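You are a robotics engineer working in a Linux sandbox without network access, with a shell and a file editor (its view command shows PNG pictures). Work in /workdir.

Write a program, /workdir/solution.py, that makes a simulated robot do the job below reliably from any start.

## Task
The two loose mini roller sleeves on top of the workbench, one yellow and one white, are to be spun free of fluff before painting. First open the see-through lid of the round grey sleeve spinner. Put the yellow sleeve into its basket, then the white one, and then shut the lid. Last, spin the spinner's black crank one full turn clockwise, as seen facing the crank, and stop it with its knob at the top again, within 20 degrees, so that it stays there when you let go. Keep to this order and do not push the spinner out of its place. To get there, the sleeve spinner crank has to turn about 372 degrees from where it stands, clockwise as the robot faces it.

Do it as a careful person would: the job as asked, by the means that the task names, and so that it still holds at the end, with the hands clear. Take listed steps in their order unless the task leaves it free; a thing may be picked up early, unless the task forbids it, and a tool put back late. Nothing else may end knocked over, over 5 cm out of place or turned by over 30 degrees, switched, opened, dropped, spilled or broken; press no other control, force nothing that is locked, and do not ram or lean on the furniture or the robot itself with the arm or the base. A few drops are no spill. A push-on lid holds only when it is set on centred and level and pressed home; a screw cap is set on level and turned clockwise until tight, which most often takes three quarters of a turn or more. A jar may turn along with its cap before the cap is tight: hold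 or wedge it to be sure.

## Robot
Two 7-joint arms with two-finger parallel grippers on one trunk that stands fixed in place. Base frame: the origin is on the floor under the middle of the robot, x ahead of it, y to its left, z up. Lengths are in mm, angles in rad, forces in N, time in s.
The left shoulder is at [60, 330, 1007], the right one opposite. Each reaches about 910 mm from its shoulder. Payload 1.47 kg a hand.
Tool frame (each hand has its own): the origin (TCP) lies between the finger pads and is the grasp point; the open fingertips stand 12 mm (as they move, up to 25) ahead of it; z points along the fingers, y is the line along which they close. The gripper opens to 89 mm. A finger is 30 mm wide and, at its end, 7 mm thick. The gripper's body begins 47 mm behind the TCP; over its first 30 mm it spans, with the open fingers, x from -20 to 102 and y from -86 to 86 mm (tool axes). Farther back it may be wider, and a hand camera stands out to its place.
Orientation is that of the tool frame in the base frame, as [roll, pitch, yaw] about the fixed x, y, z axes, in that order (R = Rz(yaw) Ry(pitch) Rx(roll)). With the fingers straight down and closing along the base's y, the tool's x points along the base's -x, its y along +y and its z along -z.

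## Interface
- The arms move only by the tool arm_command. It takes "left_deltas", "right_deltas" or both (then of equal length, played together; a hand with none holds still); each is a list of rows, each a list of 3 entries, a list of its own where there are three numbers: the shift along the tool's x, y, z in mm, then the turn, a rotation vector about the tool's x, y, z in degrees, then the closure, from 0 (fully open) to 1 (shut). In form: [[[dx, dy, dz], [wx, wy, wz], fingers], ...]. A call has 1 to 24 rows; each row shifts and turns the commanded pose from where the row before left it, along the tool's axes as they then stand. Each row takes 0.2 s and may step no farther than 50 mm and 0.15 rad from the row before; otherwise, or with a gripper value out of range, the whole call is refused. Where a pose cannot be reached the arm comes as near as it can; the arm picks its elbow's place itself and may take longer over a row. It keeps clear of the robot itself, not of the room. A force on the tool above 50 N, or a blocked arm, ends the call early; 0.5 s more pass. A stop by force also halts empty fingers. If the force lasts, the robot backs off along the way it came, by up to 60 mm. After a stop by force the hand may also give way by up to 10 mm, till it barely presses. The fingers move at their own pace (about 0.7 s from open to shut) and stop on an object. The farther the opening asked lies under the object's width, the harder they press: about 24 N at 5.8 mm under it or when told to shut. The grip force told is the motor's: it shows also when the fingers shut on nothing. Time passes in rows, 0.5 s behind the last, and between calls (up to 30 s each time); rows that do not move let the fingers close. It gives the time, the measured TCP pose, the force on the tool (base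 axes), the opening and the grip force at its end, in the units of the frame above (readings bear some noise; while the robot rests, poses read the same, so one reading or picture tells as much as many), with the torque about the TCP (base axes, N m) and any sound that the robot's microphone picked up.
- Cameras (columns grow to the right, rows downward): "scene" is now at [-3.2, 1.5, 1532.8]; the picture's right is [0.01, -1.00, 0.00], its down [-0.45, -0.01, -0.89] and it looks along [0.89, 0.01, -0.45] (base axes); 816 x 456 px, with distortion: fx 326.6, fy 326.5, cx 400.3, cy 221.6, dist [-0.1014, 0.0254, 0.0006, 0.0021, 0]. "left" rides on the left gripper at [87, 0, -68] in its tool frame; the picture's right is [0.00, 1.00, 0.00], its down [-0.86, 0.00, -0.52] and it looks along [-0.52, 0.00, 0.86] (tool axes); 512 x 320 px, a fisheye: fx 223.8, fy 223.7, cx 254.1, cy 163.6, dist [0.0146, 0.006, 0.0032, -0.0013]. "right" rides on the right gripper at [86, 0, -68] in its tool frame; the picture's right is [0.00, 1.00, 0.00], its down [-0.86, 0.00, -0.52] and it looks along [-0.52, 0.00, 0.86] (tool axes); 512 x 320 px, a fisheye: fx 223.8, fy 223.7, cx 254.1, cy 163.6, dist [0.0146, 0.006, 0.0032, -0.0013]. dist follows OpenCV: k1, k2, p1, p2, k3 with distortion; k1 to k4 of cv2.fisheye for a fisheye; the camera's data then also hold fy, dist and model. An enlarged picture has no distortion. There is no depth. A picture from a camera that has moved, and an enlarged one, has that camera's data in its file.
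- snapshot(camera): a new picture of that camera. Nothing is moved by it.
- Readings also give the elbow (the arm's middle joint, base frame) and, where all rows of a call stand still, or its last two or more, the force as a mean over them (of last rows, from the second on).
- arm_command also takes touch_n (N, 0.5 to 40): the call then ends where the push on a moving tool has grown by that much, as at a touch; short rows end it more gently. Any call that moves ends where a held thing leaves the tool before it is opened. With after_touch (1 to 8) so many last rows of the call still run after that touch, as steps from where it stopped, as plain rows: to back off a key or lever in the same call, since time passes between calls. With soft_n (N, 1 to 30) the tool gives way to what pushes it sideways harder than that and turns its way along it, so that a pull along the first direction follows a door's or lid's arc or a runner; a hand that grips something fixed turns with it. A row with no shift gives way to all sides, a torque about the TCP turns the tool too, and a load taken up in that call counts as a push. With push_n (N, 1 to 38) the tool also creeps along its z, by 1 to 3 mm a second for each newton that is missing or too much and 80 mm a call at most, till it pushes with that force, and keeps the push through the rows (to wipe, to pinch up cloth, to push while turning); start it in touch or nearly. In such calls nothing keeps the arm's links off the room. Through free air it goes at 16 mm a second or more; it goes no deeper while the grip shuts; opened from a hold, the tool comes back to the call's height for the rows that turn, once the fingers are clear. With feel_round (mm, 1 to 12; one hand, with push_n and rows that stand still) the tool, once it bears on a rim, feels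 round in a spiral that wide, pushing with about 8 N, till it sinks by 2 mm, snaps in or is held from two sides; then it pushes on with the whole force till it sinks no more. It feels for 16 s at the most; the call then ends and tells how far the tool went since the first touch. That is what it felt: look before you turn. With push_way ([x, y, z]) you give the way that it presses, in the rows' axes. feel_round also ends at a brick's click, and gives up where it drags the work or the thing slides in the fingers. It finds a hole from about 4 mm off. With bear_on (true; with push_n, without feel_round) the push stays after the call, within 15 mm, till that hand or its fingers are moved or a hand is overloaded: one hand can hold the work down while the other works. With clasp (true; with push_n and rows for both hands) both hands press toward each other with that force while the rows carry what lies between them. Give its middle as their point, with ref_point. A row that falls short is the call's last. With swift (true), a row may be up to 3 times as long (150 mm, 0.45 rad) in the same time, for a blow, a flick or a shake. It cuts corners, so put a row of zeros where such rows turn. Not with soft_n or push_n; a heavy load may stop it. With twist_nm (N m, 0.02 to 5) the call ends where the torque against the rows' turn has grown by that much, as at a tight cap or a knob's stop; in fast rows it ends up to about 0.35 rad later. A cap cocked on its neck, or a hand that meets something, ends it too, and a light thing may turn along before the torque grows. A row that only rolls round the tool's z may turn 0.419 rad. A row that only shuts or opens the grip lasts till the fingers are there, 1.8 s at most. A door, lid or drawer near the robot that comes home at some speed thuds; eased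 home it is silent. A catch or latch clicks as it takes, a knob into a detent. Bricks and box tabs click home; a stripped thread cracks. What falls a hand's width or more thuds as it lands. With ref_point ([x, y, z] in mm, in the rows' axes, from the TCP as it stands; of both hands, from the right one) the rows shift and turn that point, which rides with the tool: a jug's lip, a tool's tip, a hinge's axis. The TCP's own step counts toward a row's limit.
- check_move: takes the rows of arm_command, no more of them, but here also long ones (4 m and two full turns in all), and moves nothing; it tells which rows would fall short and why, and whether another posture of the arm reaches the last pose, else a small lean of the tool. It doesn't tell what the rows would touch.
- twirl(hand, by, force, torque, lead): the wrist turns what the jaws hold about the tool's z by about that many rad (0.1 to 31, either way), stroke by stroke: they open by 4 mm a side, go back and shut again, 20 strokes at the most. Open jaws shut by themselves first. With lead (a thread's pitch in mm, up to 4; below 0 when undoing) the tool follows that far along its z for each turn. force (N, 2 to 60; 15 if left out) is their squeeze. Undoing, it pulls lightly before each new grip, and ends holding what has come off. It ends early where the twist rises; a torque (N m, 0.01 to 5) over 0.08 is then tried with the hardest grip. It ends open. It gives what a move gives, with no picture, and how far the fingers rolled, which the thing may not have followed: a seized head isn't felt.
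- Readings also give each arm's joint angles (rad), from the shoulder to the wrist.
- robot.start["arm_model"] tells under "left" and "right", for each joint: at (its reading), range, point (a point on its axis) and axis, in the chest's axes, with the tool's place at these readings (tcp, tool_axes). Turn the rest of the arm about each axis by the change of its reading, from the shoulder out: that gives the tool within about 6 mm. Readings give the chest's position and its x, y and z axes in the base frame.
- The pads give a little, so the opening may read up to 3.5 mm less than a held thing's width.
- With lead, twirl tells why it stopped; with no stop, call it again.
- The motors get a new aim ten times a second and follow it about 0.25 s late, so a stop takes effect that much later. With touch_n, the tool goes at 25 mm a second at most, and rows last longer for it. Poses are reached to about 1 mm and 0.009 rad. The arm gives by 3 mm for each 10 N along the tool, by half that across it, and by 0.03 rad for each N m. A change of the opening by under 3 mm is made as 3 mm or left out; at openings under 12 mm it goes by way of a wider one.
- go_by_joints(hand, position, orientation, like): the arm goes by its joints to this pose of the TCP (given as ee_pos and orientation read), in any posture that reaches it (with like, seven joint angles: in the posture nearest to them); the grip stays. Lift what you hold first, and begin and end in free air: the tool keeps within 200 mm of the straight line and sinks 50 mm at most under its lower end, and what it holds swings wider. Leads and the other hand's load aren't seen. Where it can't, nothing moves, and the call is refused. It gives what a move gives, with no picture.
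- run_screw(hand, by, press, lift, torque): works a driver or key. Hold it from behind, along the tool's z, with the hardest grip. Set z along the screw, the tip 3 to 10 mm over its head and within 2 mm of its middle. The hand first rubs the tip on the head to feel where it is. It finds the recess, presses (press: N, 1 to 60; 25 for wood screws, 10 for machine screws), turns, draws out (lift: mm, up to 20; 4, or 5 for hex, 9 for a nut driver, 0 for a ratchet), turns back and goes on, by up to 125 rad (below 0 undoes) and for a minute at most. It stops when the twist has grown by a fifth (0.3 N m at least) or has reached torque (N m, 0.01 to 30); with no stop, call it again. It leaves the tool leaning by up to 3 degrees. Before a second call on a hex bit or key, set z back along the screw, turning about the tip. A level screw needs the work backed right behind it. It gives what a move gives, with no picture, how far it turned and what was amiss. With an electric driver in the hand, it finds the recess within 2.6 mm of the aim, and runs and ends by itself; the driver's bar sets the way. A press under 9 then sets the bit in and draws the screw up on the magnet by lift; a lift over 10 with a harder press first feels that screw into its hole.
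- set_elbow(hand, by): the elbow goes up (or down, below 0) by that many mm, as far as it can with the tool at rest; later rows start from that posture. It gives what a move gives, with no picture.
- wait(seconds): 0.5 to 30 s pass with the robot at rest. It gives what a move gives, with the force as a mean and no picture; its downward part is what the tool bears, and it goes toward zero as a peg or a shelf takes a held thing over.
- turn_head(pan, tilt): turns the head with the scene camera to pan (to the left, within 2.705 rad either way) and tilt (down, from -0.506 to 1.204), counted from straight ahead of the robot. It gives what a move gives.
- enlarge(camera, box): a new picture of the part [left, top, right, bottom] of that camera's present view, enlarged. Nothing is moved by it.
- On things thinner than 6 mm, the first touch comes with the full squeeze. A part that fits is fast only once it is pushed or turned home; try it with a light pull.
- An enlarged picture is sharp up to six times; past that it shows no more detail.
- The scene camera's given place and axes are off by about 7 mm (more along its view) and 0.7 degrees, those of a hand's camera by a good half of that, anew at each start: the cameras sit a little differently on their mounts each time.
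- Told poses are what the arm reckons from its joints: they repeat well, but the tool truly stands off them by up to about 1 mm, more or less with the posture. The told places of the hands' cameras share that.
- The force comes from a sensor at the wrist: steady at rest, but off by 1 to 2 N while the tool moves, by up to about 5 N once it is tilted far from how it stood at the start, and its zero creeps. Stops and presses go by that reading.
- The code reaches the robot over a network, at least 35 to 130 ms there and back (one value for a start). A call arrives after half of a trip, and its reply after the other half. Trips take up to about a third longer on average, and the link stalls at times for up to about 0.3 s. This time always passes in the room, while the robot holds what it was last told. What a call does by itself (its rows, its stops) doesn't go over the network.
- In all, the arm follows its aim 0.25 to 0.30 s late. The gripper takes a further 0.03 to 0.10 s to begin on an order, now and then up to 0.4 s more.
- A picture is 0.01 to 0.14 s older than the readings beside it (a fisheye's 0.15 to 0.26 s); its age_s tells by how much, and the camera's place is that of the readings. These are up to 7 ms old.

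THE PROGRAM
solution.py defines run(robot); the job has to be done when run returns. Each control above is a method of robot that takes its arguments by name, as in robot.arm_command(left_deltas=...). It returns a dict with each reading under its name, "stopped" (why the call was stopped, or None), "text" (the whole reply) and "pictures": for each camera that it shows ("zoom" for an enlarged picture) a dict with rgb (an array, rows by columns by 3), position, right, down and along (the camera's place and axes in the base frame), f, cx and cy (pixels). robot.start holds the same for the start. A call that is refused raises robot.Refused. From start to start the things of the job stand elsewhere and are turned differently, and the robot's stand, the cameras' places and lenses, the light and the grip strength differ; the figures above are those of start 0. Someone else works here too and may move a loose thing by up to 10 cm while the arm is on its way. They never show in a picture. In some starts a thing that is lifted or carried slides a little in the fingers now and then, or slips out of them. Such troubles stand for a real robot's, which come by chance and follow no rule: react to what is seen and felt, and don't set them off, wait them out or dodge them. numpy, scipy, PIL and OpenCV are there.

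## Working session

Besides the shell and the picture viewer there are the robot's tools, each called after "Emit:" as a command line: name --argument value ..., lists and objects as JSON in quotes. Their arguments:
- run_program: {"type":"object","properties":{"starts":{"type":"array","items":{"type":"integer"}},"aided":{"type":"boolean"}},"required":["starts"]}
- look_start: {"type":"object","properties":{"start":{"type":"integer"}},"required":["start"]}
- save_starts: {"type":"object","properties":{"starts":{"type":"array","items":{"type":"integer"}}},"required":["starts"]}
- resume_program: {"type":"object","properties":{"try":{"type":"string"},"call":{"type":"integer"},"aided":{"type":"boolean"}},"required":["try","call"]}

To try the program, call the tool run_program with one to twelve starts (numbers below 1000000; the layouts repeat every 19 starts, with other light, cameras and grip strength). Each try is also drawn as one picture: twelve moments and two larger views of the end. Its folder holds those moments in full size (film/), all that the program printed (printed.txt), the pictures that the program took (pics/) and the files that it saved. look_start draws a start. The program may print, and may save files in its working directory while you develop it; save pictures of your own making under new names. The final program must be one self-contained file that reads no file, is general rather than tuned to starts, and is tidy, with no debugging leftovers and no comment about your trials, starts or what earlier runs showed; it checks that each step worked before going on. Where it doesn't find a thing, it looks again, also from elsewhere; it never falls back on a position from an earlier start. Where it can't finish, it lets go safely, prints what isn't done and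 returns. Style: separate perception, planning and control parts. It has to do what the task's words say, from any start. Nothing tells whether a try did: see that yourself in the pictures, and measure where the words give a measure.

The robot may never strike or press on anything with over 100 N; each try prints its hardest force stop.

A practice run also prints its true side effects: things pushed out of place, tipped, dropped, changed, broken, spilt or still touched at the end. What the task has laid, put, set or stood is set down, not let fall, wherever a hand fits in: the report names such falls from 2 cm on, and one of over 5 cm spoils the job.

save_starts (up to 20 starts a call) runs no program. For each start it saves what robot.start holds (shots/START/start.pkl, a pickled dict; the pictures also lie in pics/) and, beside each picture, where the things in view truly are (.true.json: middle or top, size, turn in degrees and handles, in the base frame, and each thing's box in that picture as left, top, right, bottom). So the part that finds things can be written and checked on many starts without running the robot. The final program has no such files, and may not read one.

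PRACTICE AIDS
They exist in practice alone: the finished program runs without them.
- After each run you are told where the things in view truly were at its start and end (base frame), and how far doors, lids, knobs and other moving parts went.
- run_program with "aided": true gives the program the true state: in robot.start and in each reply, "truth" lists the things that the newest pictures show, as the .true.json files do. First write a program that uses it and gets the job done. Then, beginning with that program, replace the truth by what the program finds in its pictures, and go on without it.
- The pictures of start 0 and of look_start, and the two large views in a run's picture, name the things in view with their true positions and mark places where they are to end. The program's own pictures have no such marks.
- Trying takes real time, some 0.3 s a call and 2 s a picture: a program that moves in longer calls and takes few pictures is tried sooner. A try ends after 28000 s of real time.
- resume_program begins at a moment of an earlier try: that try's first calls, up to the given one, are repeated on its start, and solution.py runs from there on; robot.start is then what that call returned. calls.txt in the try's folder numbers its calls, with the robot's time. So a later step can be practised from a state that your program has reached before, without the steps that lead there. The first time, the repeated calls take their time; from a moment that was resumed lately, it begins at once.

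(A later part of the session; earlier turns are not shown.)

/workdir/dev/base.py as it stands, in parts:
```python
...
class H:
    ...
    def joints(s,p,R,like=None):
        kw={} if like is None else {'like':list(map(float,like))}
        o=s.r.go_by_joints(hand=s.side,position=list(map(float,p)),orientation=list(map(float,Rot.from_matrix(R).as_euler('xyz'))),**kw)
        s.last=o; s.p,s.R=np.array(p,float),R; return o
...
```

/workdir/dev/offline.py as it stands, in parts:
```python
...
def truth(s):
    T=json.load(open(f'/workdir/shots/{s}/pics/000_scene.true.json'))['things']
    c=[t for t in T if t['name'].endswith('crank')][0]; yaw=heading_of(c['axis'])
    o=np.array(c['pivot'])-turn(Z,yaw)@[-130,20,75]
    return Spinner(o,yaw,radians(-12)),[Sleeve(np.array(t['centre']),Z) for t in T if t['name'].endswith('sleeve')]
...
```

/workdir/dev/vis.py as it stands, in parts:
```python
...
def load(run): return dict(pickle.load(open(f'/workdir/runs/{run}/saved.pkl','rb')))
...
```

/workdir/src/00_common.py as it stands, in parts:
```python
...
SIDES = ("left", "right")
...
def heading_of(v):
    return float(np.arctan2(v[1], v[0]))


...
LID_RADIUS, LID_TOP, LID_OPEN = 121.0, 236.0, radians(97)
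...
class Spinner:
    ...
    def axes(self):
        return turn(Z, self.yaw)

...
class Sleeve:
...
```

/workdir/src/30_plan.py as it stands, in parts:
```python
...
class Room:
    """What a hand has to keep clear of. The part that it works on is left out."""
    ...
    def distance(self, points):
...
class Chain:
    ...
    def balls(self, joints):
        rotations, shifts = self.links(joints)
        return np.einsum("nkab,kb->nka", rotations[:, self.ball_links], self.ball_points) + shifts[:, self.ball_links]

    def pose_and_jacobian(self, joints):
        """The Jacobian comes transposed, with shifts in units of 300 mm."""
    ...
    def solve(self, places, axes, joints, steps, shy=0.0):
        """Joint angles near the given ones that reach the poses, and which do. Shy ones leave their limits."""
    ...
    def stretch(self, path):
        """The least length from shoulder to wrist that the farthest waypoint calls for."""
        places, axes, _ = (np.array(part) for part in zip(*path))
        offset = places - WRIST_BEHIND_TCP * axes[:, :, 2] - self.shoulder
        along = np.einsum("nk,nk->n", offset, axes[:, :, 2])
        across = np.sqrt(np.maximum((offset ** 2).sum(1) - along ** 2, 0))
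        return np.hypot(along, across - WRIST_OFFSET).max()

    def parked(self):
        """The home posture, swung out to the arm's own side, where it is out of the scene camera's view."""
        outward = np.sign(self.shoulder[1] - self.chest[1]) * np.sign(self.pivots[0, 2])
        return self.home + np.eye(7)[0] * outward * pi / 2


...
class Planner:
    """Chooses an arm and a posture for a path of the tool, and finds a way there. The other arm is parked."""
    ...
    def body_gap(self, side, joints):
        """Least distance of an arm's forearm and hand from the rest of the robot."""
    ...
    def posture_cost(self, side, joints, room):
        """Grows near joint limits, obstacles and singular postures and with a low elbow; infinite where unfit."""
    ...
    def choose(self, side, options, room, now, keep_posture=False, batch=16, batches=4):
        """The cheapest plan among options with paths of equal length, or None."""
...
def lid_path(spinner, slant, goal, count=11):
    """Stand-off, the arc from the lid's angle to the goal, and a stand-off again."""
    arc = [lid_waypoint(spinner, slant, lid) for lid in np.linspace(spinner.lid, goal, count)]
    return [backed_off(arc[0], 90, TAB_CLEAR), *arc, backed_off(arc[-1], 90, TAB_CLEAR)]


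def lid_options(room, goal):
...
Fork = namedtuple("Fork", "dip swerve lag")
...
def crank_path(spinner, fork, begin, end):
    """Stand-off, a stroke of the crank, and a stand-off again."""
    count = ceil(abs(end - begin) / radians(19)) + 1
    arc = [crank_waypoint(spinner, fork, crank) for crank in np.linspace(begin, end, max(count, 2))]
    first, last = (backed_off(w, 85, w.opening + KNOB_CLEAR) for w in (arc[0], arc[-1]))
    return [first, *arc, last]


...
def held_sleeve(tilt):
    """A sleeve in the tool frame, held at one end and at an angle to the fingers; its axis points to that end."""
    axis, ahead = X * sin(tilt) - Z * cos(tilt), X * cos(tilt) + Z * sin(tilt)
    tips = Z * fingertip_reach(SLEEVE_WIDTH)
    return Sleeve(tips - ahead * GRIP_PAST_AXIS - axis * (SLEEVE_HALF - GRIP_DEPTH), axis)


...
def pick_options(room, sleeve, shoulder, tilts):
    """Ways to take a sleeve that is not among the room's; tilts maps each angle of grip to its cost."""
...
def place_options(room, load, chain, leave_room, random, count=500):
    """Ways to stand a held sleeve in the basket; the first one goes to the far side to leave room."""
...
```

View /tmp/m.png

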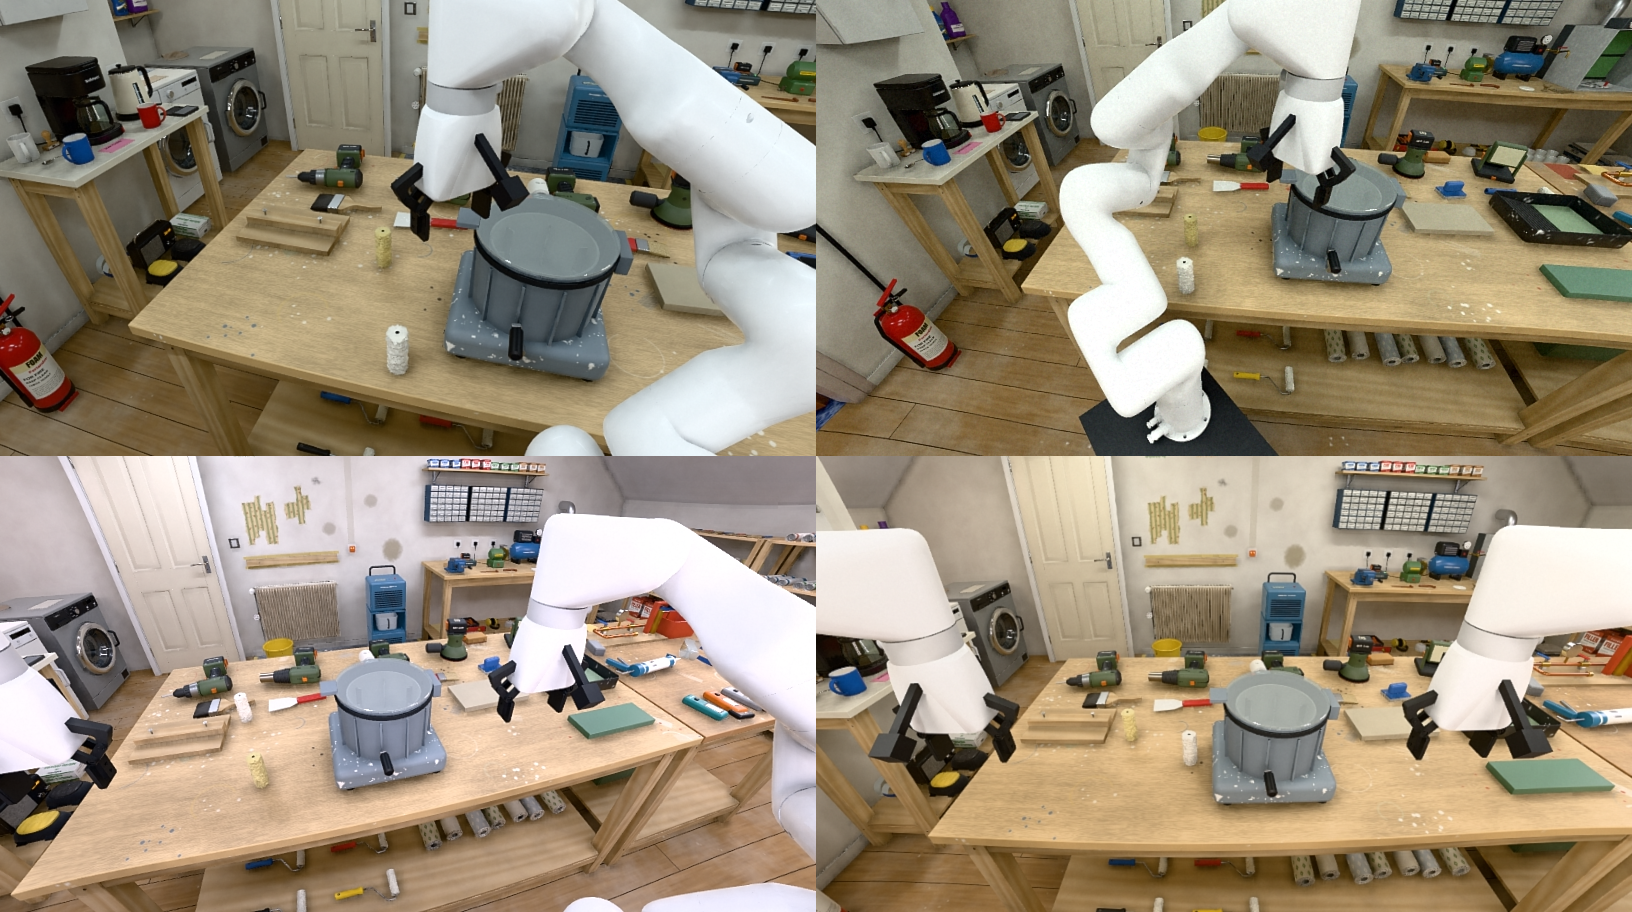

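```bash
cd /workdir && cat > dev/why.py <<'EOF'
exec(open('/workdir/dev/offline.py').read().split("if __name__")[0])
def why(P,side,path,room,n=400):
    ch=P.chains[side]; rng=np.random.default_rng(1)
    for i,w in enumerate(path):
        q=rng.uniform(ch.low,ch.high,(n,7))*0.8
        q,ok=ch.solve(w.place[None],w.axes[None],q,60,0.2); q=q[ok]
        if not len(q): print(i,'unreach',ch.stretch([w]).round()); continue
        b=ch.balls(q); m=np.minimum(q-ch.low,ch.high-q).min(1); g=(room.distance(b)-ch.ball_radii).min(1); bg=P.body_gap(side,q); c=P.posture_cost(side,q,room)
        k=np.argmin(c) if np.isfinite(c).any() else np.argmax(np.minimum(np.minimum(g,bg),m*100))
        print(i,'n',len(q),'fit',np.isfinite(c).sum(),'best',q[k],'m %.2f g %.0f bg %.0f c %.2f'%(m[k],g[k],bg[k],c[k]),'elbow',b[k,0].round())
def setup(s):
    st=pickle.load(open(f'/workdir/shots/{s}/start.pkl','rb')); P=Planner(st); sp,sl=truth(s); return P,sp,sl
EOF
cat > /tmp/a.py <<'EOF'
exec(open('/workdir/dev/why.py').read())
P,sp,sl=setup(18); room=Room(sp,tuple(sl),with_lid=False)
for slant in (8,35):
  print('slant',slant); why(P,'left',lid_path(sp,radians(slant),LID_OPEN),room)
print([np.degrees(o.detail).round() for o in lid_options(room,LID_OPEN)])
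why(P,'right',lid_path(sp,radians(0),LID_OPEN),room)
P,sp,sl=setup(13); room=Room(sp)
for side in SIDES:
  for f in ((26,0,30),(26,-28,30),(36,0,30)):
    print(side,f); why(P,side,crank_path(sp,Fork(*np.radians(f)),radians(-12),radians(360))[::3],room)
EOF
python3 /tmp/a.py
```

```text
slant 8
0 n 234 fit 15 best [-0.65 -1.24  0.46  2.91 -2.03  0.16 -2.24] m 0.25 g 100 bg 28 c 1.21 elbow [-135.  154. 1148.]
1 n 256 fit 153 best [-0.66 -0.73  0.43  2.69 -2.41  0.45 -1.96] m 0.46 g 161 bg 75 c 0.00 elbow [ -54.  214. 1257.]
2 n 246 fit 161 best [-0.44 -0.73  0.18  2.62 -2.2   0.43 -2.5 ] m 0.54 g 161 bg 97 c 0.00 elbow [ -79.  255. 1259.]
3 n 244 fit 108 best [ 0.54 -0.36 -0.25  2.51  1.17 -1.09  0.32] m 0.57 g 118 bg 114 c 0.00 elbow [  19.  370. 1299.]
4 n 227 fit 88 best [ 0.81 -0.35 -0.42  2.3   1.3  -1.14 -0.1 ] m 0.51 g 139 bg 164 c 0.00 elbow [  36.  386. 1298.]
5 n 252 fit 109 best [ 0.87 -0.26 -0.44  2.06  1.44 -1.14 -0.44] m 0.52 g 162 bg 213 c 0.00 elbow [  57.  368. 1302.]
6 n 251 fit 142 best [-0.48 -0.16  0.78  1.79  1.74 -0.96 -0.79] m 0.70 g 196 bg 161 c 0.00 elbow [  69.  294. 1302.]
7 n 273 fit 169 best [-1.9  -0.98  0.84  1.4  -2.31 -0.81 -2.5 ] m 0.55 g 134 bg 62 c 0.00 elbow [ 170.  132. 1200.]
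8 n 277 fit 197 best [ 0.33 -0.25 -0.04  1.78 -1.41  1.03  1.84] m 1.21 g 194 bg 205 c 0.00 elbow [  41.  339. 1304.]
9 n 201 fit 140 best [-1.23  0.39  1.98  1.58 -1.79  1.5   1.63] m 1.07 g 160 bg 225 c 0.00 elbow [ 136.  402. 1286.]
10 n 183 fit 148 best [-1.84 -1.12  1.06  1.43  0.53  0.77  0.56] m 0.91 g 117 bg 51 c 0.00 elbow [ 171.  100. 1159.]
11 n 200 fit 168 best [ 0.89  0.33 -0.63  1.12 -1.14  1.16  1.19] m 1.17 g 190 bg 147 c 0.00 elbow [ 170.  244. 1270.]
12 n 193 fit 161 best [ 0.32  0.25  0.44  1.15 -1.54  1.56  1.25] m 1.20 g 194 bg 189 c 0.00 elbow [ 165.  272. 1279.]
slant 35
0 n 200 fit 43 best [-0.3  -1.18 -0.1   2.94  2.41  0.24 -0.95] m 0.22 g 109 bg 13 c 1.45 elbow [-181.  262. 1168.]
1 n 252 fit 126 best [-0.49 -0.71  0.08  2.74  2.63  0.53 -1.07] m 0.42 g 163 bg 80 c 0.08 elbow [ -71.  256. 1264.]
2 n 234 fit 186 best [ 1.57  0.63 -2.5   2.71 -0.95 -1.11  2.42] m 0.45 g 83 bg 70 c 0.00 elbow [  92.  192. 1269.]
3 n 238 fit 183 best [-0.12 -0.71 -0.32  2.71 -0.5  -0.26  1.54] m 0.45 g 158 bg 90 c 0.00 elbow [ -94.  327. 1262.]
4 n 236 fit 163 best [ 0.95 -0.73 -0.53  2.17  1.68 -0.82 -0.79] m 0.84 g 161 bg 198 c 0.00 elbow [ -13.  477. 1255.]
5 n 242 fit 189 best [-1.8   0.65  2.45  1.84  1.73 -1.11 -1.08] m 0.55 g 156 bg 219 c 0.00 elbow [  60.  479. 1265.]
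6 n 231 fit 178 best [ 1.61 -1.13 -0.62  1.98 -1.71  1.58  1.8 ] m 0.89 g 90 bg 206 c 0.00 elbow [ 101.  576. 1170.]
7 n 240 fit 189 best [ 1.13 -0.56 -0.66  1.75 -1.17  1.15  1.6 ] m 1.41 g 176 bg 222 c 0.00 elbow [  37.  453. 1277.]
8 n 194 fit 177 best [ 0.95 -0.23 -0.62  1.48 -0.89  1.15  1.35] m 1.54 g 195 bg 237 c 0.00 elbow [  69.  369. 1302.]
9 n 199 fit 199 best [-2.03 -0.92  0.95  1.12  0.9   1.36  0.42] m 1.03 g 141 bg 83 c 0.00 elbow [ 192.  156. 1209.]
10 unreach 651.0
11 unreach 697.0
12 unreach 725.0
[np.float64(8.0), np.float64(0.0), np.float64(16.0), np.float64(25.0), np.float64(35.0), np.float64(45.0), np.float64(60.0), np.float64(75.0)]
0 n 285 fit 73 best [-2.43 -0.75 -2.43  1.32 -2.45  0.73  0.5 ] m 0.61 g 133 bg 94 c 0.00 elbow [ 210. -155. 1195.]
1 unreach 652.0
2 unreach 657.0
3 unreach 663.0
4 unreach 668.0
5 unreach 673.0
6 unreach 677.0
7 unreach 681.0
8 unreach 684.0
9 unreach 686.0
10 unreach 687.0
11 unreach 687.0
12 n 168 fit 133 best [ 0.54  0.5   0.27  1.11 -0.18 -0.02  0.17] m 1.17 g 181 bg 185 c 0.13 elbow [ 210. -224. 1241.]
left (26, 0, 30)
0 n 274 fit 0 best [-2.5  -0.54 -2.01  1.78 -1.79  1.04 -1.66] m 0.56 g 178 bg -41 c inf elbow [ 167.  190. 1247.]
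1 n 163 fit 0 best [-0.79 -1.45  1.59  1.44  1.2   0.47  2.45] m 0.58 g 67 bg -43 c inf elbow [-107.   86. 1042.]
2 n 121 fit 0 best [-0.82 -1.49  1.65  1.36  1.07  0.43  1.65] m 0.54 g 52 bg -79 c inf elbow [-100.   80. 1027.]
3 n 145 fit 0 best [-0.89 -1.21  2.01  1.52  0.21  0.12  1.27] m 0.82 g 29 bg -85 c inf elbow [ -79.   80. 1090.]
4 n 243 fit 0 best [ 2.32  1.38 -1.24  1.57  1.14  0.13  0.23] m 0.68 g 14 bg -39 c inf elbow [-103.   84. 1047.]
5 n 241 fit 0 best [-2.55 -0.89 -2.04  1.72 -2.16  1.05  1.18] m 0.50 g 100 bg -2 c inf elbow [ 235.  156. 1173.]
6 n 248 fit 0 best [-2.45 -0.7  -2.19  1.66 -1.95  0.92  0.18] m 0.60 g 149 bg -7 c inf elbow [ 196.  162. 1212.]
7 n 152 fit 0 best [ 1.21  0.57  0.33  1.5  -1.61  0.71 -0.83] m 1.45 g 170 bg -32 c inf elbow [ 114.  136. 1226.]
left (26, -28, 30)
0 n 254 fit 73 best [ 0.22  0.51  1.2   1.89 -2.01  0.32 -1.81] m 1.04 g 180 bg 26 c 0.47 elbow [ 204.  247. 1254.]
1 n 282 fit 0 best [-2.7  -1.2  -1.69  1.59 -2.22  0.76 -2.87] m 0.19 g 105 bg 4 c inf elbow [ 286.  165. 1108.]
2 n 267 fit 0 best [ 0.55  1.22  1.35  1.52 -2.3   0.73  2.54] m 0.51 g 94 bg -23 c inf elbow [ 270.  140. 1098.]
3 n 258 fit 0 best [-2.52 -1.05 -2.08  1.52 -2.34  0.55  1.91] m 0.54 g 64 bg -8 c inf elbow [ 250.  136. 1129.]
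4 n 214 fit 67 best [ 0.55  0.95  0.97  1.61 -2.43  0.45  1.77] m 0.63 g 65 bg 29 c 0.41 elbow [ 255.  159. 1153.]
5 n 248 fit 112 best [-2.55 -0.73 -2.36  1.64 -2.44  0.27  1.32] m 0.50 g 112 bg 45 c 0.11 elbow [ 225.  175. 1201.]
6 n 270 fit 0 best [-2.14 -0.57 -2.65  1.84  0.61 -0.44 -2.38] m 0.40 g 94 bg -1 c inf elbow [ 145.  150. 1229.]
7 n 269 fit 0 best [ 0.82  0.61  0.58  1.53 -1.95  0.18 -0.94] m 1.10 g 164 bg 1 c inf elbow [ 179.  161. 1221.]
left (36, 0, 30)
0 n 257 fit 0 best [ 0.85  0.43  0.83  1.65 -1.37  0.88 -1.93] m 1.13 g 185 bg -12 c inf elbow [ 132.  190. 1259.]
1 n 167 fit 0 best [ 0.98  0.76  0.79  1.33 -1.55  0.94 -2.6 ] m 0.45 g 158 bg -19 c inf elbow [ 156.  118. 1193.]
2 n 151 fit 0 best [-0.89 -1.53  1.49  1.24  1.29  0.75  1.53] m 0.50 g 49 bg -53 c inf elbow [ -84.   70. 1024.]
3 n 159 fit 0 best [-2.26 -1.06 -2.07  1.35 -1.94  1.1   1.91] m 0.79 g 107 bg -73 c inf elbow [ 195.   95. 1129.]
4 n 170 fit 0 best [ 0.92  0.8   0.71  1.5  -1.74  0.82  1.72] m 1.25 g 104 bg -34 c inf elbow [ 177.  119. 1181.]
5 n 242 fit 0 best [-1.92 -0.57 -2.98  1.62 -1.44  0.52  1.03] m 0.08 g 132 bg 2 c inf elbow [ 121.  138. 1227.]
6 n 223 fit 0 best [-2.6  -0.93 -1.85  1.59 -1.9   1.11 -0.11] m 0.46 g 139 bg -0 c inf elbow [ 242.  161. 1170.]
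7 n 155 fit 0 best [-2.41 -0.91 -1.94  1.42 -1.81  1.13 -1.13] m 0.64 g 142 bg -33 c inf elbow [ 209.  132. 1172.]
right (26, 0, 30)
0 n 230 fit 0 best [ 1.11  1.88  2.66  2.87 -2.59 -1.66 -0.7 ] m 0.00 g -37 bg -41 c inf elbow [169. -57. 963.]
1 n 231 fit 0 best [-1.4   1.87 -2.67  3.16 -0.72  2.54 -0.45] m 0.00 g -35 bg -38 c inf elbow [  88. -623.  965.]
2 n 50 fit 0 best [-0.18 -1.9   0.49  3.15  2.97 -0.97  2.64] m 0.01 g -44 bg -79 c inf elbow [-223. -253.  955.]
3 unreach 76.0
4 n 28 fit 0 best [-0.09 -0.31  1.73  3.16  2.57 -0.87 -0.23] m 0.00 g 15 bg -39 c inf elbow [ -34. -270. 1283.]
5 n 106 fit 0 best [ 0.06 -0.4   1.3   3.04  2.41 -0.95  0.21] m 0.12 g 41 bg -2 c inf elbow [ -44. -286. 1282.]
6 n 186 fit 0 best [-2.56  0.54 -2.49  3.01  2.35 -1.17  0.93] m 0.15 g 93 bg -7 c inf elbow [ -54. -367. 1279.]
7 n 203 fit 0 best [ 1.75 -1.73  0.23  3.12 -0.8   2.51 -1.75] m 0.04 g 1 bg -32 c inf elbow [ 102. -625. 1011.]
right (26, -28, 30)
0 n 210 fit 92 best [ 1.08 -0.77  0.16  2.68 -0.62  2.08 -0.46] m 0.47 g 155 bg 26 c 0.47 elbow [ -25. -473. 1254.]
1 n 221 fit 0 best [ 1.27 -1.24 -0.08  2.99 -0.82  2.27  0.14] m 0.17 g 99 bg 4 c inf elbow [ -12. -580. 1151.]
2 n 117 fit 0 best [ 2.83  0.84 -2.02  2.98  2.73 -0.98 -2.27] m 0.18 g 81 bg -23 c inf elbow [-119. -223. 1220.]
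3 n 123 fit 0 best [ 2.44  0.18 -1.33  3.02  2.48 -1.06 -0.49] m 0.13 g 26 bg -8 c inf elbow [  44. -250. 1293.]
4 n 166 fit 36 best [ 1.92  0.31 -0.91  2.85  2.45 -1.02 -0.26] m 0.31 g 13 bg 29 c 1.15 elbow [  58. -203. 1276.]
5 n 250 fit 155 best [ 2.    0.27 -1.08  2.71  2.43 -1.14  0.26] m 0.45 g 42 bg 45 c 0.17 elbow [  59. -217. 1282.]
6 n 251 fit 0 best [-1.14  0.17  2.1   2.75  2.28 -1.53  1.36] m 0.13 g 95 bg -1 c inf elbow [ 111. -332. 1300.]
7 n 197 fit 0 best [ 0.57 -1.22  0.4   3.   -0.67  1.76 -1.75] m 0.16 g 102 bg 1 c inf elbow [-169. -452. 1153.]
right (36, 0, 30)
0 n 245 fit 0 best [ 0.26 -1.12  0.6   2.69  2.74 -1.31  1.77] m 0.32 g 116 bg -12 c inf elbow [-184. -364. 1174.]
1 n 217 fit 0 best [ 0.02 -1.32  0.42  2.92  2.7  -1.    2.13] m 0.24 g 89 bg -19 c inf elbow [-212. -313. 1127.]
2 n 168 fit 0 best [-0.38 -1.65  0.23  3.04  2.93 -0.9   2.49] m 0.12 g 30 bg -51 c inf elbow [-210. -209. 1036.]
3 unreach 69.0
4 n 29 fit 0 best [ 0.57 -0.54  0.76  3.16  2.51 -0.92 -0.64] m 0.00 g 59 bg -34 c inf elbow [ -58. -363. 1278.]
5 n 101 fit 0 best [ 0.13 -0.68  0.91  2.97  2.57 -0.84 -0.36] m 0.19 g 97 bg 2 c inf elbow [-104. -309. 1255.]
6 n 172 fit 0 best [ 1.76 -1.66 -0.19  3.05 -0.99  2.43 -2.55] m 0.11 g 6 bg -0 c inf elbow [ 126. -619. 1032.]
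7 n 204 fit 0 best [-1.78  0.94  3.05  3.02  2.3  -1.66  1.78] m 0.00 g 131 bg -33 c inf elbow [  21. -533. 1221.]
```

```bash
cd /workdir && cat > /tmp/a.py <<'EOF'
exec(open('/workdir/dev/why.py').read())
P,sp,sl=setup(18); room=Room(sp,tuple(sl),with_lid=False)
ch=P.chains['left']
def track(path,q):
    out=[]
    for w in path:
        q,ok=ch.solve(w.place[None],w.axes[None],q,8); b=ch.balls(q)
        print('  ',q[0],ok[0],'c %.2f'%P.posture_cost('left',q,room)[0],'bg %.0f'%P.body_gap('left',q)[0],'ag %.2f'%np.linalg.svd(ch.pose_and_jacobian(q)[2],compute_uv=False)[0,-1])
for slant in (0,8,16,25):
    path=lid_path(sp,radians(slant),LID_OPEN)
    for name,pp in (('all',path),('noso',path[1:]),('rev',path[::-1]),('revnoso',path[::-1][:-1])):
        p=P.choose('left',[Option(0,pp)],room,ch.parked())
        print(slant,name,p and (round(p.cost,2),p.joints[0],p.joints[-1]))
path=lid_path(sp,radians(8),LID_OPEN)
track(path,np.array([[-0.65,-1.24,0.46,2.91,-2.03,0.16,-2.24]]))
EOF
python3 /tmp/a.py
```

```text
0 all None
0 noso None
0 rev None
0 revnoso None
8 all None
8 noso None
8 rev None
8 revnoso None
16 all None
16 noso (np.float64(1.71), array([-1.  , -0.43,  0.82,  2.93,  0.32, -1.  ,  1.71]), array([-1.9 , -0.62,  1.8 ,  0.85, -0.42,  1.3 ,  0.86]))
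16 rev None
16 revnoso (np.float64(1.63), array([ 0.26,  0.47,  0.78,  0.79, -1.7 ,  1.76,  1.06]), array([-1.52, -0.88,  1.05,  2.95, -0.16, -0.96,  2.4 ]))
25 all None
25 noso None
25 rev None
25 revnoso None
   [-0.65 -1.24  0.46  2.91 -2.03  0.16 -2.24] True c 1.21 bg 28 ag 0.16
   [-0.54 -0.71  0.32  2.71 -2.37  0.51 -2.05] True c 0.00 bg 77 ag 0.27
   [-0.65 -0.76  0.35  2.59 -2.27  0.31 -2.33] True c 0.00 bg 78 ag 0.22
   [-0.84 -0.8   0.43  2.46 -2.08  0.11 -2.65] True c 0.53 bg 38 ag 0.16
   [-1.34 -0.99  0.62  2.32 -1.74 -0.3  -2.97] True c inf bg -31 ag 0.07
   [-1.68 -1.11  0.67  2.04 -1.86 -0.62 -2.8 ] True c 1.19 bg 21 ag 0.20
   [-1.84 -1.1   0.7   1.76 -1.99 -0.77 -2.71] True c 0.31 bg 58 ag 0.24
   [-2.01 -1.08  0.73  1.44 -2.07 -0.91 -2.64] True c 0.11 bg 94 ag 0.23
   [-2.22 -1.02  0.77  1.01 -2.11 -1.08 -2.55] True c 0.27 bg 134 ag 0.16
   [-2.72 -0.78  0.52  0.01 -1.73 -1.43 -2.24] False c inf bg 134 ag 0.13
   [-2.67 -0.82  0.33  0.01 -1.62 -1.45 -2.34] False c inf bg 135 ag 0.13
   [-2.64 -0.86  0.26  0.01 -1.59 -1.46 -2.43] False c inf bg 136 ag 0.13
   [-2.49 -0.84  0.18  0.01 -1.59 -1.56 -2.45] False c inf bg 135 ag 0.13
```

```bash
cd /workdir && cat > /tmp/a.py <<'EOF'
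exec(open('/workdir/dev/why.py').read())
for s in map(int,sys.argv[1:]):
    P,sp,sl=setup(s); sp=replace(sp,lid=LID_OPEN); print('==',s,sp.origin,[x.centre for x in sl])
    for side in SIDES:
        ch=P.chains[side]; now=ch.parked(); inside=()
        for k in (0,1):
            t=time.time(); room=Room(sp,inside); res={}
            for tilt in GRIP_TILTS:
                o=place_options(room,held_sleeve(tilt),ch,k==0,P.random,150)
                if o: res[tilt]=min(o,key=lambda o:o.cost)
            t1=time.time()-t
            print(' ',side,k,{int(round(np.degrees(a))):round(o.cost,1) for a,o in res.items()},round(t1,1),end=' ')
            if not res: print(); break
            room2=Room(sp,tuple(sl[k+1:])+inside); t=time.time()
            p=P.choose(side,pick_options(room2,sl[k],ch.shoulder,{a:o.cost for a,o in res.items()}),room2,now)
            print('pick',p and (round(p.cost,2),np.degrees(p.detail[0]).round(),np.degrees(heading_of(p.detail[1])).round(),p.detail[2]),round(time.time()-t,1),end=' ')
            tilt=p.detail[0] if p else min(res,key=lambda a:res[a].cost)
            t=time.time(); q=P.choose(side,place_options(room,held_sleeve(tilt),ch,k==0,P.random),room,now)
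            print('place',q and (round(q.cost,2),q.detail.spot[:2].round(),np.degrees(q.detail[1:4]).round()),round(time.time()-t,1))
            if q: inside=(Sleeve(sp.origin+q.detail.spot+Z*(BASKET_FLOOR+50),Z),)
EOF
(python3 /tmp/a.py 0 1 2 3 4 5 6 7 8 9 > /tmp/o1 &  python3 /tmp/a.py 10 11 12 13 14 15 16 17 18 > /tmp/o2; wait; cat /tmp/o1 /tmp/o2) 2>&1 | sed 's/np.float64//g; s/array//g'
```

```text
== 0 [ 640. -100.  880.] [([632., 286., 930.]), ([665., 363., 930.])]
  left 0 {20: (0.7), 25: (0.7), 30: (0.5), 35: (0.4), 40: (0.9), 45: (1.7), 50: (2.0)} 1.0 pick ((0.84), (35.0), (11.0), 70.0) 0.3 place ((0.67), ([ 23., -17.]), ([-36.,   0.,  10.])) 0.8
  left 1 {20: (1.2), 25: (1.3), 30: (2.2)} 0.4 pick ((1.48), (20.0), (3.0), 70.0) 0.3 place ((1.37), ([-18.,  16.]), ([-43.,   0.,  10.])) 0.4
  right 0 {10: (0.6), 20: (0.5), 25: (0.4), 30: (0.4), 35: (0.4), 40: (0.7), 45: (1.6), 50: (1.9)} 1.3 pick ((1.25), (40.0), (47.0), 70.0) 0.3 place ((1.16), ([31., 12.]), ([21.,  0.,  0.])) 0.8
  right 1 {10: (0.5), 20: (0.1), 25: (0.7), 30: (1.7), 35: (2.2)} 0.6 pick None 0.1 place ((0.9), ([-15., -13.]), ([30.,  0.,  0.])) 0.5
== 1 [ 640. -150.  880.] [([779., 144., 930.]), ([478., 107., 930.])]
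  left 0 {20: (1.5), 25: (1.0), 30: (0.7), 35: (0.5), 40: (1.0), 45: (1.7), 50: (2.2)} 0.9 pick ((0.75), (35.0), (-14.0), 70.0) 0.3 place ((0.87), ([ 18., -18.]), ([-45.,   0.,  10.])) 0.7
  left 1 {20: (2.2), 25: (1.5)} 0.4 pick ((1.8), (25.0), (-28.0), 70.0) 0.2 place ((1.61), ([-22.,  12.]), ([-31.,   0.,  10.])) 0.4
  right 0 {10: (0.6), 20: (0.5), 25: (0.3), 30: (0.4), 35: (0.4), 40: (0.7), 45: (1.6), 50: (1.9)} 1.2 pick ((3.65), (50.0), (18.0), 70.0) 0.3 place ((2.4), ([28., 11.]), ([17., -7., 10.])) 0.8
  right 1 {10: (0.2), 20: (0.3), 25: (0.9), 30: (1.3), 35: (1.9)} 0.6 pick ((0.45), (10.0), (46.0), 70.0) 0.3 place ((0.65), ([-27.,  -9.]), ([22.,  0., 10.])) 0.5
== 2 [ 690. -150.  880.] [([619., 325., 930.]), ([821., 180., 930.])]
  left 0 {30: (2.5), 35: (2.4), 40: (1.3), 45: (2.0), 50: (2.5)} 0.7 pick ((1.72), (40.0), (-1.0), 70.0) 0.3 place ((2.57), ([ 25., -18.]), ([-39.,   0.,  10.])) 1.2
  left 1 {20: (2.7), 25: (2.4)} 0.4 pick ((2.74), (25.0), (-11.0), 70.0) 0.2 place None 0.1
  right 0 {10: (1.0), 20: (0.6), 25: (0.6), 30: (0.3), 35: (0.3), 40: (0.8), 45: (1.3), 50: (1.9)} 1.2 pick ((2.03), (45.0), (50.0), 70.0) 0.3 place ((1.9), ([25.,  7.]), ([ 7., -5.,  0.])) 0.9
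  right 1 {10: (1.4), 20: (0.7), 25: (0.9), 30: (1.3), 35: (2.4)} 0.4 pick None 0.1 place ((1.25), ([-27.,  -9.]), ([21.,  0., 10.])) 0.5
== 3 [ 640. -150.  880.] [([454., -21., 930.]), ([787., 264., 930.])]
  left 0 {20: (1.5), 25: (1.0), 30: (0.7), 35: (0.5), 40: (1.0), 45: (1.7), 50: (2.2)} 0.9 pick ((0.82), (35.0), (-42.0), 70.0) 0.3 place ((0.87), ([ 18., -18.]), ([-45.,   0.,  10.])) 0.7
  left 1 {20: (2.2), 25: (1.5)} 0.4 pick ((1.79), (25.0), (-5.0), 70.0) 0.2 place ((1.61), ([-22.,  12.]), ([-31.,   0.,  10.])) 0.4
  right 0 {10: (0.6), 20: (0.5), 25: (0.3), 30: (0.4), 35: (0.4), 40: (0.7), 45: (1.6), 50: (1.9)} 1.3 pick ((1.11), (35.0), (-7.0), 70.0) 0.3 place ((0.73), ([26.,  5.]), ([8., 0., 0.])) 0.9
  right 1 {10: (0.7), 20: (0.7), 25: (1.0), 30: (1.8), 35: (2.2)} 0.5 pick None 0.1 place ((1.15), ([-31.,  -4.]), ([ 5., -5., 10.])) 0.5
== 4 [640. -50. 880.] [([534., 398., 930.]), ([648., 239., 930.])]
  left 0 {20: (0.5), 25: (0.6), 30: (0.5), 35: (0.4), 40: (0.8), 45: (1.6), 50: (2.0)} 1.0 pick ((0.69), (35.0), (8.0), 70.0) 0.3 place ((0.66), ([ 24., -16.]), ([-33.,   0.,  10.])) 0.8
  left 1 {10: (2.3), 20: (1.0), 25: (1.3), 30: (2.0), 35: (2.0)} 0.4 pick ((1.29), (20.0), (-9.0), 70.0) 0.3 place ((0.67), ([-19.,  15.]), ([-39.,   0.,  10.])) 0.4
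  right 0 {10: (0.7), 20: (0.5), 25: (0.4), 30: (0.4), 35: (0.4), 40: (0.7), 45: (1.6), 50: (1.9)} 1.2 pick ((2.51), (50.0), (57.0), 70.0) 0.3 place ((2.66), ([26., 15.]), ([25., -7., 10.])) 0.8
  right 1 {10: (0.4), 20: (0.4), 25: (0.9), 30: (1.8), 35: (1.9)} 0.5 pick ((3.01), (35.0), (29.0), 70.0) 0.2 place ((2.45), ([-26., -10.]), ([32., -9.,  0.])) 0.3
== 5 [ 640. -150.  880.] [([521., 205., 930.]), ([727.,  88., 930.])]
  left 0 {20: (1.5), 25: (1.0), 30: (0.7), 35: (0.5), 40: (1.0), 45: (1.7), 50: (2.2)} 0.8 pick ((0.77), (35.0), (-15.0), 70.0) 0.3 place ((0.87), ([ 18., -18.]), ([-45.,   0.,  10.])) 0.7
  left 1 {20: (2.2), 25: (1.5)} 0.3 pick ((1.8), (25.0), (-20.0), 70.0) 0.2 place ((1.61), ([-22.,  12.]), ([-31.,   0.,  10.])) 0.4
  right 0 {10: (0.6), 20: (0.5), 25: (0.3), 30: (0.4), 35: (0.4), 40: (0.7), 45: (1.6), 50: (1.9)} 1.2 pick ((0.63), (25.0), (49.0), 70.0) 0.3 place ((0.9), ([29.,  8.]), ([13.,  4.,  0.])) 0.8
  right 1 {10: (0.7), 20: (0.4), 25: (1.0), 30: (1.7), 35: (2.2)} 0.6 pick ((2.66), (25.0), (32.0), 70.0) 0.3 place ((1.22), ([-17.,  -8.]), ([17.,  0., 10.])) 0.5
== 6 [ 640. -100.  880.] [([774., 181., 930.]), ([638., 235., 930.])]
  left 0 {20: (0.7), 25: (0.7), 30: (0.5), 35: (0.4), 40: (0.9), 45: (1.7), 50: (2.0)} 1.0 pick ((0.69), (35.0), (-12.0), 70.0) 0.3 place ((0.67), ([ 23., -17.]), ([-36.,   0.,  10.])) 0.8
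  left 1 {20: (1.2), 25: (1.3), 30: (2.2)} 0.4 pick ((1.49), (20.0), (-9.0), 70.0) 0.3 place ((1.38), ([-18.,  16.]), ([-43.,   0.,  10.])) 0.4
  right 0 {10: (0.6), 20: (0.5), 25: (0.4), 30: (0.4), 35: (0.4), 40: (0.7), 45: (1.6), 50: (1.9)} 1.2 pick None 0.2 place ((0.85), ([25.,  7.]), ([12.,  0.,  0.])) 0.8
  right 1 {10: (0.7), 20: (0.5), 25: (1.1), 30: (1.5), 35: (2.1)} 0.5 pick ((2.37), (30.0), (44.0), 70.0) 0.3 place ((2.01), ([-30.,  -6.]), ([ 9., -5., 10.])) 0.4
== 7 [ 640. -150.  880.] [([540., 304., 930.]), ([593., 246., 930.])]
  left 0 {20: (1.5), 25: (1.0), 30: (0.7), 35: (0.5), 40: (1.0), 45: (1.7), 50: (2.2)} 0.8 pick ((0.76), (35.0), (-3.0), 70.0) 0.3 place ((0.87), ([ 18., -18.]), ([-45.,   0.,  10.])) 0.7
  left 1 {20: (2.2), 25: (1.5)} 0.4 pick ((1.79), (25.0), (-9.0), 70.0) 0.2 place ((1.61), ([-22.,  12.]), ([-31.,   0.,  10.])) 0.4
  right 0 {10: (0.6), 20: (0.5), 25: (0.3), 30: (0.4), 35: (0.4), 40: (0.7), 45: (1.6), 50: (1.9)} 1.2 pick ((1.29), (35.0), (38.0), 54.0) 0.3 place ((0.73), ([26.,  5.]), ([8., 0., 0.])) 0.8
  right 1 {10: (0.7), 20: (0.7), 25: (1.0), 30: (1.8), 35: (2.2)} 0.5 pick ((1.76), (25.0), (47.0), 70.0) 0.3 place ((1.42), ([-23.,   2.]), ([-3.,  0.,  0.])) 0.5
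== 8 [ 690. -100.  880.] [([553., 260., 930.]), ([705.,  86., 930.])]
  left 0 {25: (1.1), 30: (0.8), 35: (0.6), 40: (1.0), 45: (1.7), 50: (2.3)} 0.8 pick ((0.87), (35.0), (-8.0), 70.0) 0.3 place ((1.34), ([ 20., -16.]), ([-39.,   0.,  10.])) 0.9
  left 1 {20: (1.8), 25: (1.5), 30: (2.0), 35: (2.3)} 0.3 pick ((2.51), (25.0), (-51.0), 70.0) 0.2 place ((2.16), ([-17.,  16.]), ([-35.,   0.,  30.])) 0.4
  right 0 {10: (1.1), 20: (0.7), 25: (0.5), 30: (0.5), 35: (0.2), 40: (0.8), 45: (1.4), 50: (2.0)} 1.1 pick ((0.54), (35.0), (50.0), 70.0) 0.3 place ((0.84), ([29.,  8.]), ([20.,  2.,  0.])) 0.8
  right 1 {10: (2.1), 20: (0.2), 25: (1.0), 30: (1.9), 35: (1.6)} 0.4 pick ((3.75), (35.0), (-12.0), 54.0) 0.1 place ((2.62), ([-26., -11.]), ([14., -7., 20.])) 0.4
== 9 [690. -50. 880.] [([550., 395., 930.]), ([689., 451., 930.])]
  left 0 {20: (1.3), 25: (0.8), 30: (0.6), 35: (0.4), 40: (1.0), 45: (1.7), 50: (2.0)} 0.9 pick ((0.69), (35.0), (8.0), 70.0) 0.3 place ((0.71), ([ 24., -15.]), ([-31.,   0.,  10.])) 0.7
  left 1 {20: (1.6), 25: (1.3), 30: (2.4)} 0.4 pick ((1.57), (25.0), (11.0), 70.0) 0.2 place ((1.32), ([-20.,  14.]), ([-37.,   0.,  10.])) 0.4
  right 0 {10: (1.7), 20: (0.8), 25: (0.4), 30: (0.4), 35: (0.4), 40: (0.7), 45: (1.6), 50: (1.9)} 1.0 pick ((2.76), (50.0), (56.0), 70.0) 0.2 place ((2.54), ([27., 14.]), ([23., -7., 10.])) 0.7
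  right 1 {20: (0.5), 25: (1.0), 30: (1.1)} 0.5 pick None 0.1 place ((1.01), ([-20., -10.]), ([24.,  0., 20.])) 0.4
== 10 [ 690. -150.  880.] [([643., 148., 930.]), ([572., 179., 930.])]
  left 0 {30: (2.5), 35: (2.4), 40: (1.3), 45: (2.0), 50: (2.5)} 0.7 pick ((2.3), (40.0), (-17.0), 70.0) 0.3 place ((2.58), ([ 25., -18.]), ([-39.,   0.,  10.])) 1.2
  left 1 {20: (2.7), 25: (2.4)} 0.4 pick ((2.65), (25.0), (-16.0), 70.0) 0.2 place ((3.94), ([-8., 14.]), ([-31.,   4.,  20.])) 0.2
  right 0 {10: (0.9), 20: (0.5), 25: (0.5), 30: (0.3), 35: (0.4), 40: (0.7), 45: (1.6), 50: (2.0)} 1.2 pick ((1.27), (25.0), (9.0), 70.0) 0.3 place ((0.82), ([24.,  5.]), ([15.,  0., 10.])) 0.8
  right 1 {10: (0.9), 20: (0.9), 25: (1.2), 30: (2.3), 35: (2.4)} 0.4 pick ((1.22), (20.0), (45.0), 70.0) 0.3 place ((1.0), ([-26.,  -9.]), ([18.,  0., 10.])) 0.5
== 11 [640. -50. 880.] [([553., 413., 930.]), ([761., 270., 930.])]
  left 0 {20: (0.5), 25: (0.6), 30: (0.5), 35: (0.4), 40: (0.8), 45: (1.6), 50: (2.0)} 1.1 pick ((0.69), (35.0), (10.0), 70.0) 0.3 place ((0.66), ([ 24., -16.]), ([-33.,   0.,  10.])) 0.8
  left 1 {10: (2.3), 20: (1.0), 25: (1.3), 30: (2.0), 35: (2.0)} 0.5 pick ((1.3), (20.0), (-5.0), 70.0) 0.3 place ((0.67), ([-19.,  15.]), ([-39.,   0.,  10.])) 0.5
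  right 0 {10: (0.7), 20: (0.5), 25: (0.4), 30: (0.4), 35: (0.4), 40: (0.7), 45: (1.6), 50: (1.9)} 1.2 pick None 0.1 place ((1.13), ([26., 10.]), ([20.,  0.,  0.])) 1.0
  right 1 {10: (0.8), 20: (0.7), 25: (1.0), 30: (1.7), 35: (2.2)} 0.5 pick None 0.1 place ((1.46), ([-30.,  -8.]), ([13., -5., 10.])) 0.4
== 12 [ 640. -150.  880.] [([768., 243., 930.]), ([667.,  60., 930.])]
  left 0 {20: (1.5), 25: (1.0), 30: (0.7), 35: (0.5), 40: (1.0), 45: (1.7), 50: (2.2)} 0.8 pick ((0.76), (35.0), (-7.0), 70.0) 0.3 place ((0.87), ([ 18., -18.]), ([-45.,   0.,  10.])) 0.7
  left 1 {20: (2.2), 25: (1.5)} 0.4 pick ((1.79), (25.0), (-24.0), 70.0) 0.2 place ((1.61), ([-22.,  12.]), ([-31.,   0.,  10.])) 0.4
  right 0 {10: (0.6), 20: (0.5), 25: (0.3), 30: (0.4), 35: (0.4), 40: (0.7), 45: (1.6), 50: (1.9)} 1.2 pick None 0.1 place ((0.81), ([25.,  8.]), ([18.,  0.,  0.])) 0.8
  right 1 {10: (0.7), 20: (0.7), 25: (0.9), 30: (1.6), 35: (2.1)} 0.5 pick ((2.08), (25.0), (-12.0), 70.0) 0.3 place ((1.32), ([-31.,  -4.]), ([ 5., -5., 10.])) 0.5
== 13 [ 346.78 -559.07  880.  ] [([ 657., -402.,  930.]), ([ 385., -281.,  930.])]
  left 0 {} 0.5 
  right 0 {10: (0.6), 20: (0.5), 25: (0.4), 30: (0.3), 35: (0.2), 40: (0.7), 45: (1.2), 50: (2.2)} 1.3 pick ((0.7), (30.0), (-7.0), 70.0) 0.3 place ((0.58), ([ 19., -18.]), ([-45.,   0.,   0.])) 0.8
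  right 1 {10: (0.7), 20: (0.6), 25: (0.9), 30: (1.5)} 0.5 pick ((0.91), (10.0), (9.0), 70.0) 0.3 place ((0.6), ([-19.,  17.]), ([-39.,   0.,  10.])) 0.5
== 14 [ 640. -150.  880.] [([593., 187., 930.]), ([879., 266., 930.])]
  left 0 {20: (1.5), 25: (1.0), 30: (0.7), 35: (0.5), 40: (1.0), 45: (1.7), 50: (2.2)} 0.9 pick ((0.84), (35.0), (-15.0), 70.0) 0.3 place ((0.87), ([ 18., -18.]), ([-45.,   0.,  10.])) 0.7
  left 1 {20: (2.2), 25: (1.5)} 0.4 pick None 0.0 place ((1.75), ([-22.,  17.]), ([-39.,   0.,  30.])) 0.4
  right 0 {10: (0.7), 20: (0.6), 25: (0.4), 30: (0.3), 35: (0.3), 40: (0.8), 45: (1.6), 50: (2.0)} 1.2 pick ((0.6), (30.0), (44.0), 70.0) 0.3 place ((0.8), ([29., 11.]), ([15.,  4.,  0.])) 0.8
  right 1 {10: (0.2), 20: (0.6), 25: (0.8), 30: (1.1), 35: (2.1)} 0.6 pick None 0.1 place ((0.67), ([-23., -11.]), ([24.,  2., 10.])) 0.4
== 15 [ 640. -150.  880.] [([470.,  46., 930.]), ([763., 144., 930.])]
  left 0 {20: (1.5), 25: (1.0), 30: (0.7), 35: (0.5), 40: (1.0), 45: (1.7), 50: (2.2)} 0.8 pick ((0.79), (35.0), (-35.0), 70.0) 0.3 place ((0.87), ([ 18., -18.]), ([-45.,   0.,  10.])) 0.7
  left 1 {20: (2.2), 25: (1.5)} 0.3 pick ((1.8), (25.0), (-15.0), 70.0) 0.2 place ((1.62), ([-22.,  12.]), ([-31.,   0.,  10.])) 0.4
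  right 0 {10: (0.6), 20: (0.5), 25: (0.3), 30: (0.4), 35: (0.4), 40: (0.7), 45: (1.6), 50: (1.9)} 1.2 pick ((0.63), (25.0), (43.0), 70.0) 0.3 place ((0.88), ([29.,  8.]), ([13.,  4.,  0.])) 0.8
  right 1 {10: (0.7), 20: (0.4), 25: (1.0), 30: (1.7), 35: (2.2)} 0.5 pick None 0.1 place ((0.94), ([-21.,   4.]), ([12.,  0., 10.])) 0.5
== 16 [ 640. -100.  880.] [([474.,  20., 930.]), ([731., 255., 930.])]
  left 0 {20: (0.7), 25: (0.7), 30: (0.5), 35: (0.4), 40: (0.9), 45: (1.7), 50: (2.0)} 0.9 pick ((1.24), (35.0), (-22.0), 70.0) 0.3 place ((0.67), ([ 23., -17.]), ([-36.,   0.,  10.])) 0.7
  left 1 {20: (1.2), 25: (1.3), 30: (2.2)} 0.4 pick ((1.48), (20.0), (-6.0), 70.0) 0.3 place ((1.36), ([-18.,  16.]), ([-43.,   0.,  10.])) 0.4
  right 0 {10: (0.6), 20: (0.5), 25: (0.4), 30: (0.4), 35: (0.4), 40: (0.7), 45: (1.6), 50: (1.9)} 1.2 pick ((1.69), (35.0), (-20.0), 70.0) 0.3 place ((0.8), ([26.,  7.]), ([12.,  0.,  0.])) 0.8
  right 1 {10: (0.7), 20: (0.7), 25: (1.0), 30: (1.8), 35: (2.2)} 0.5 pick None 0.1 place ((1.3), ([-30.,  -6.]), ([ 9., -5., 10.])) 0.4
== 17 [ 640. -100.  880.] [([689., 344., 930.]), ([704., 247., 930.])]
  left 0 {20: (0.7), 25: (0.7), 30: (0.5), 35: (0.4), 40: (0.9), 45: (1.7), 50: (2.0)} 0.9 pick ((0.69), (35.0), (1.0), 70.0) 0.3 place ((0.67), ([ 23., -17.]), ([-36.,   0.,  10.])) 0.7
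  left 1 {20: (1.2), 25: (1.3), 30: (2.2)} 0.4 pick ((1.48), (20.0), (-7.0), 70.0) 0.2 place ((1.35), ([-18.,  16.]), ([-43.,   0.,  10.])) 0.4
  right 0 {10: (0.6), 20: (0.5), 25: (0.4), 30: (0.4), 35: (0.4), 40: (0.7), 45: (1.6), 50: (1.9)} 1.2 pick None 0.1 place ((0.83), ([26.,  8.]), ([16.,  0.,  0.])) 0.8
  right 1 {10: (0.7), 20: (0.6), 25: (0.9), 30: (1.6), 35: (2.1)} 0.5 pick None 0.1 place ((1.13), ([-19., -12.]), ([20.,  0.,  0.])) 0.4
== 18 [594.07 381.78 880.  ] [([320., 643., 930.]), ([213., 514., 930.])]
  left 0 {10: (0.6), 20: (0.5), 25: (0.3), 30: (0.3), 35: (0.3), 40: (0.8), 45: (1.6), 50: (2.0)} 1.3 pick ((0.6), (25.0), (50.0), 70.0) 0.3 place ((0.66), ([25., -1.]), ([-3.,  0.,  0.])) 0.8
  left 1 {10: (0.5), 20: (1.0), 25: (0.9), 30: (2.0), 35: (2.6)} 0.4 pick ((1.02), (10.0), (50.0), 70.0) 0.3 place ((0.59), ([-27.,   1.]), ([9., 0., 0.])) 0.5
  right 0 {} 0.5 
```

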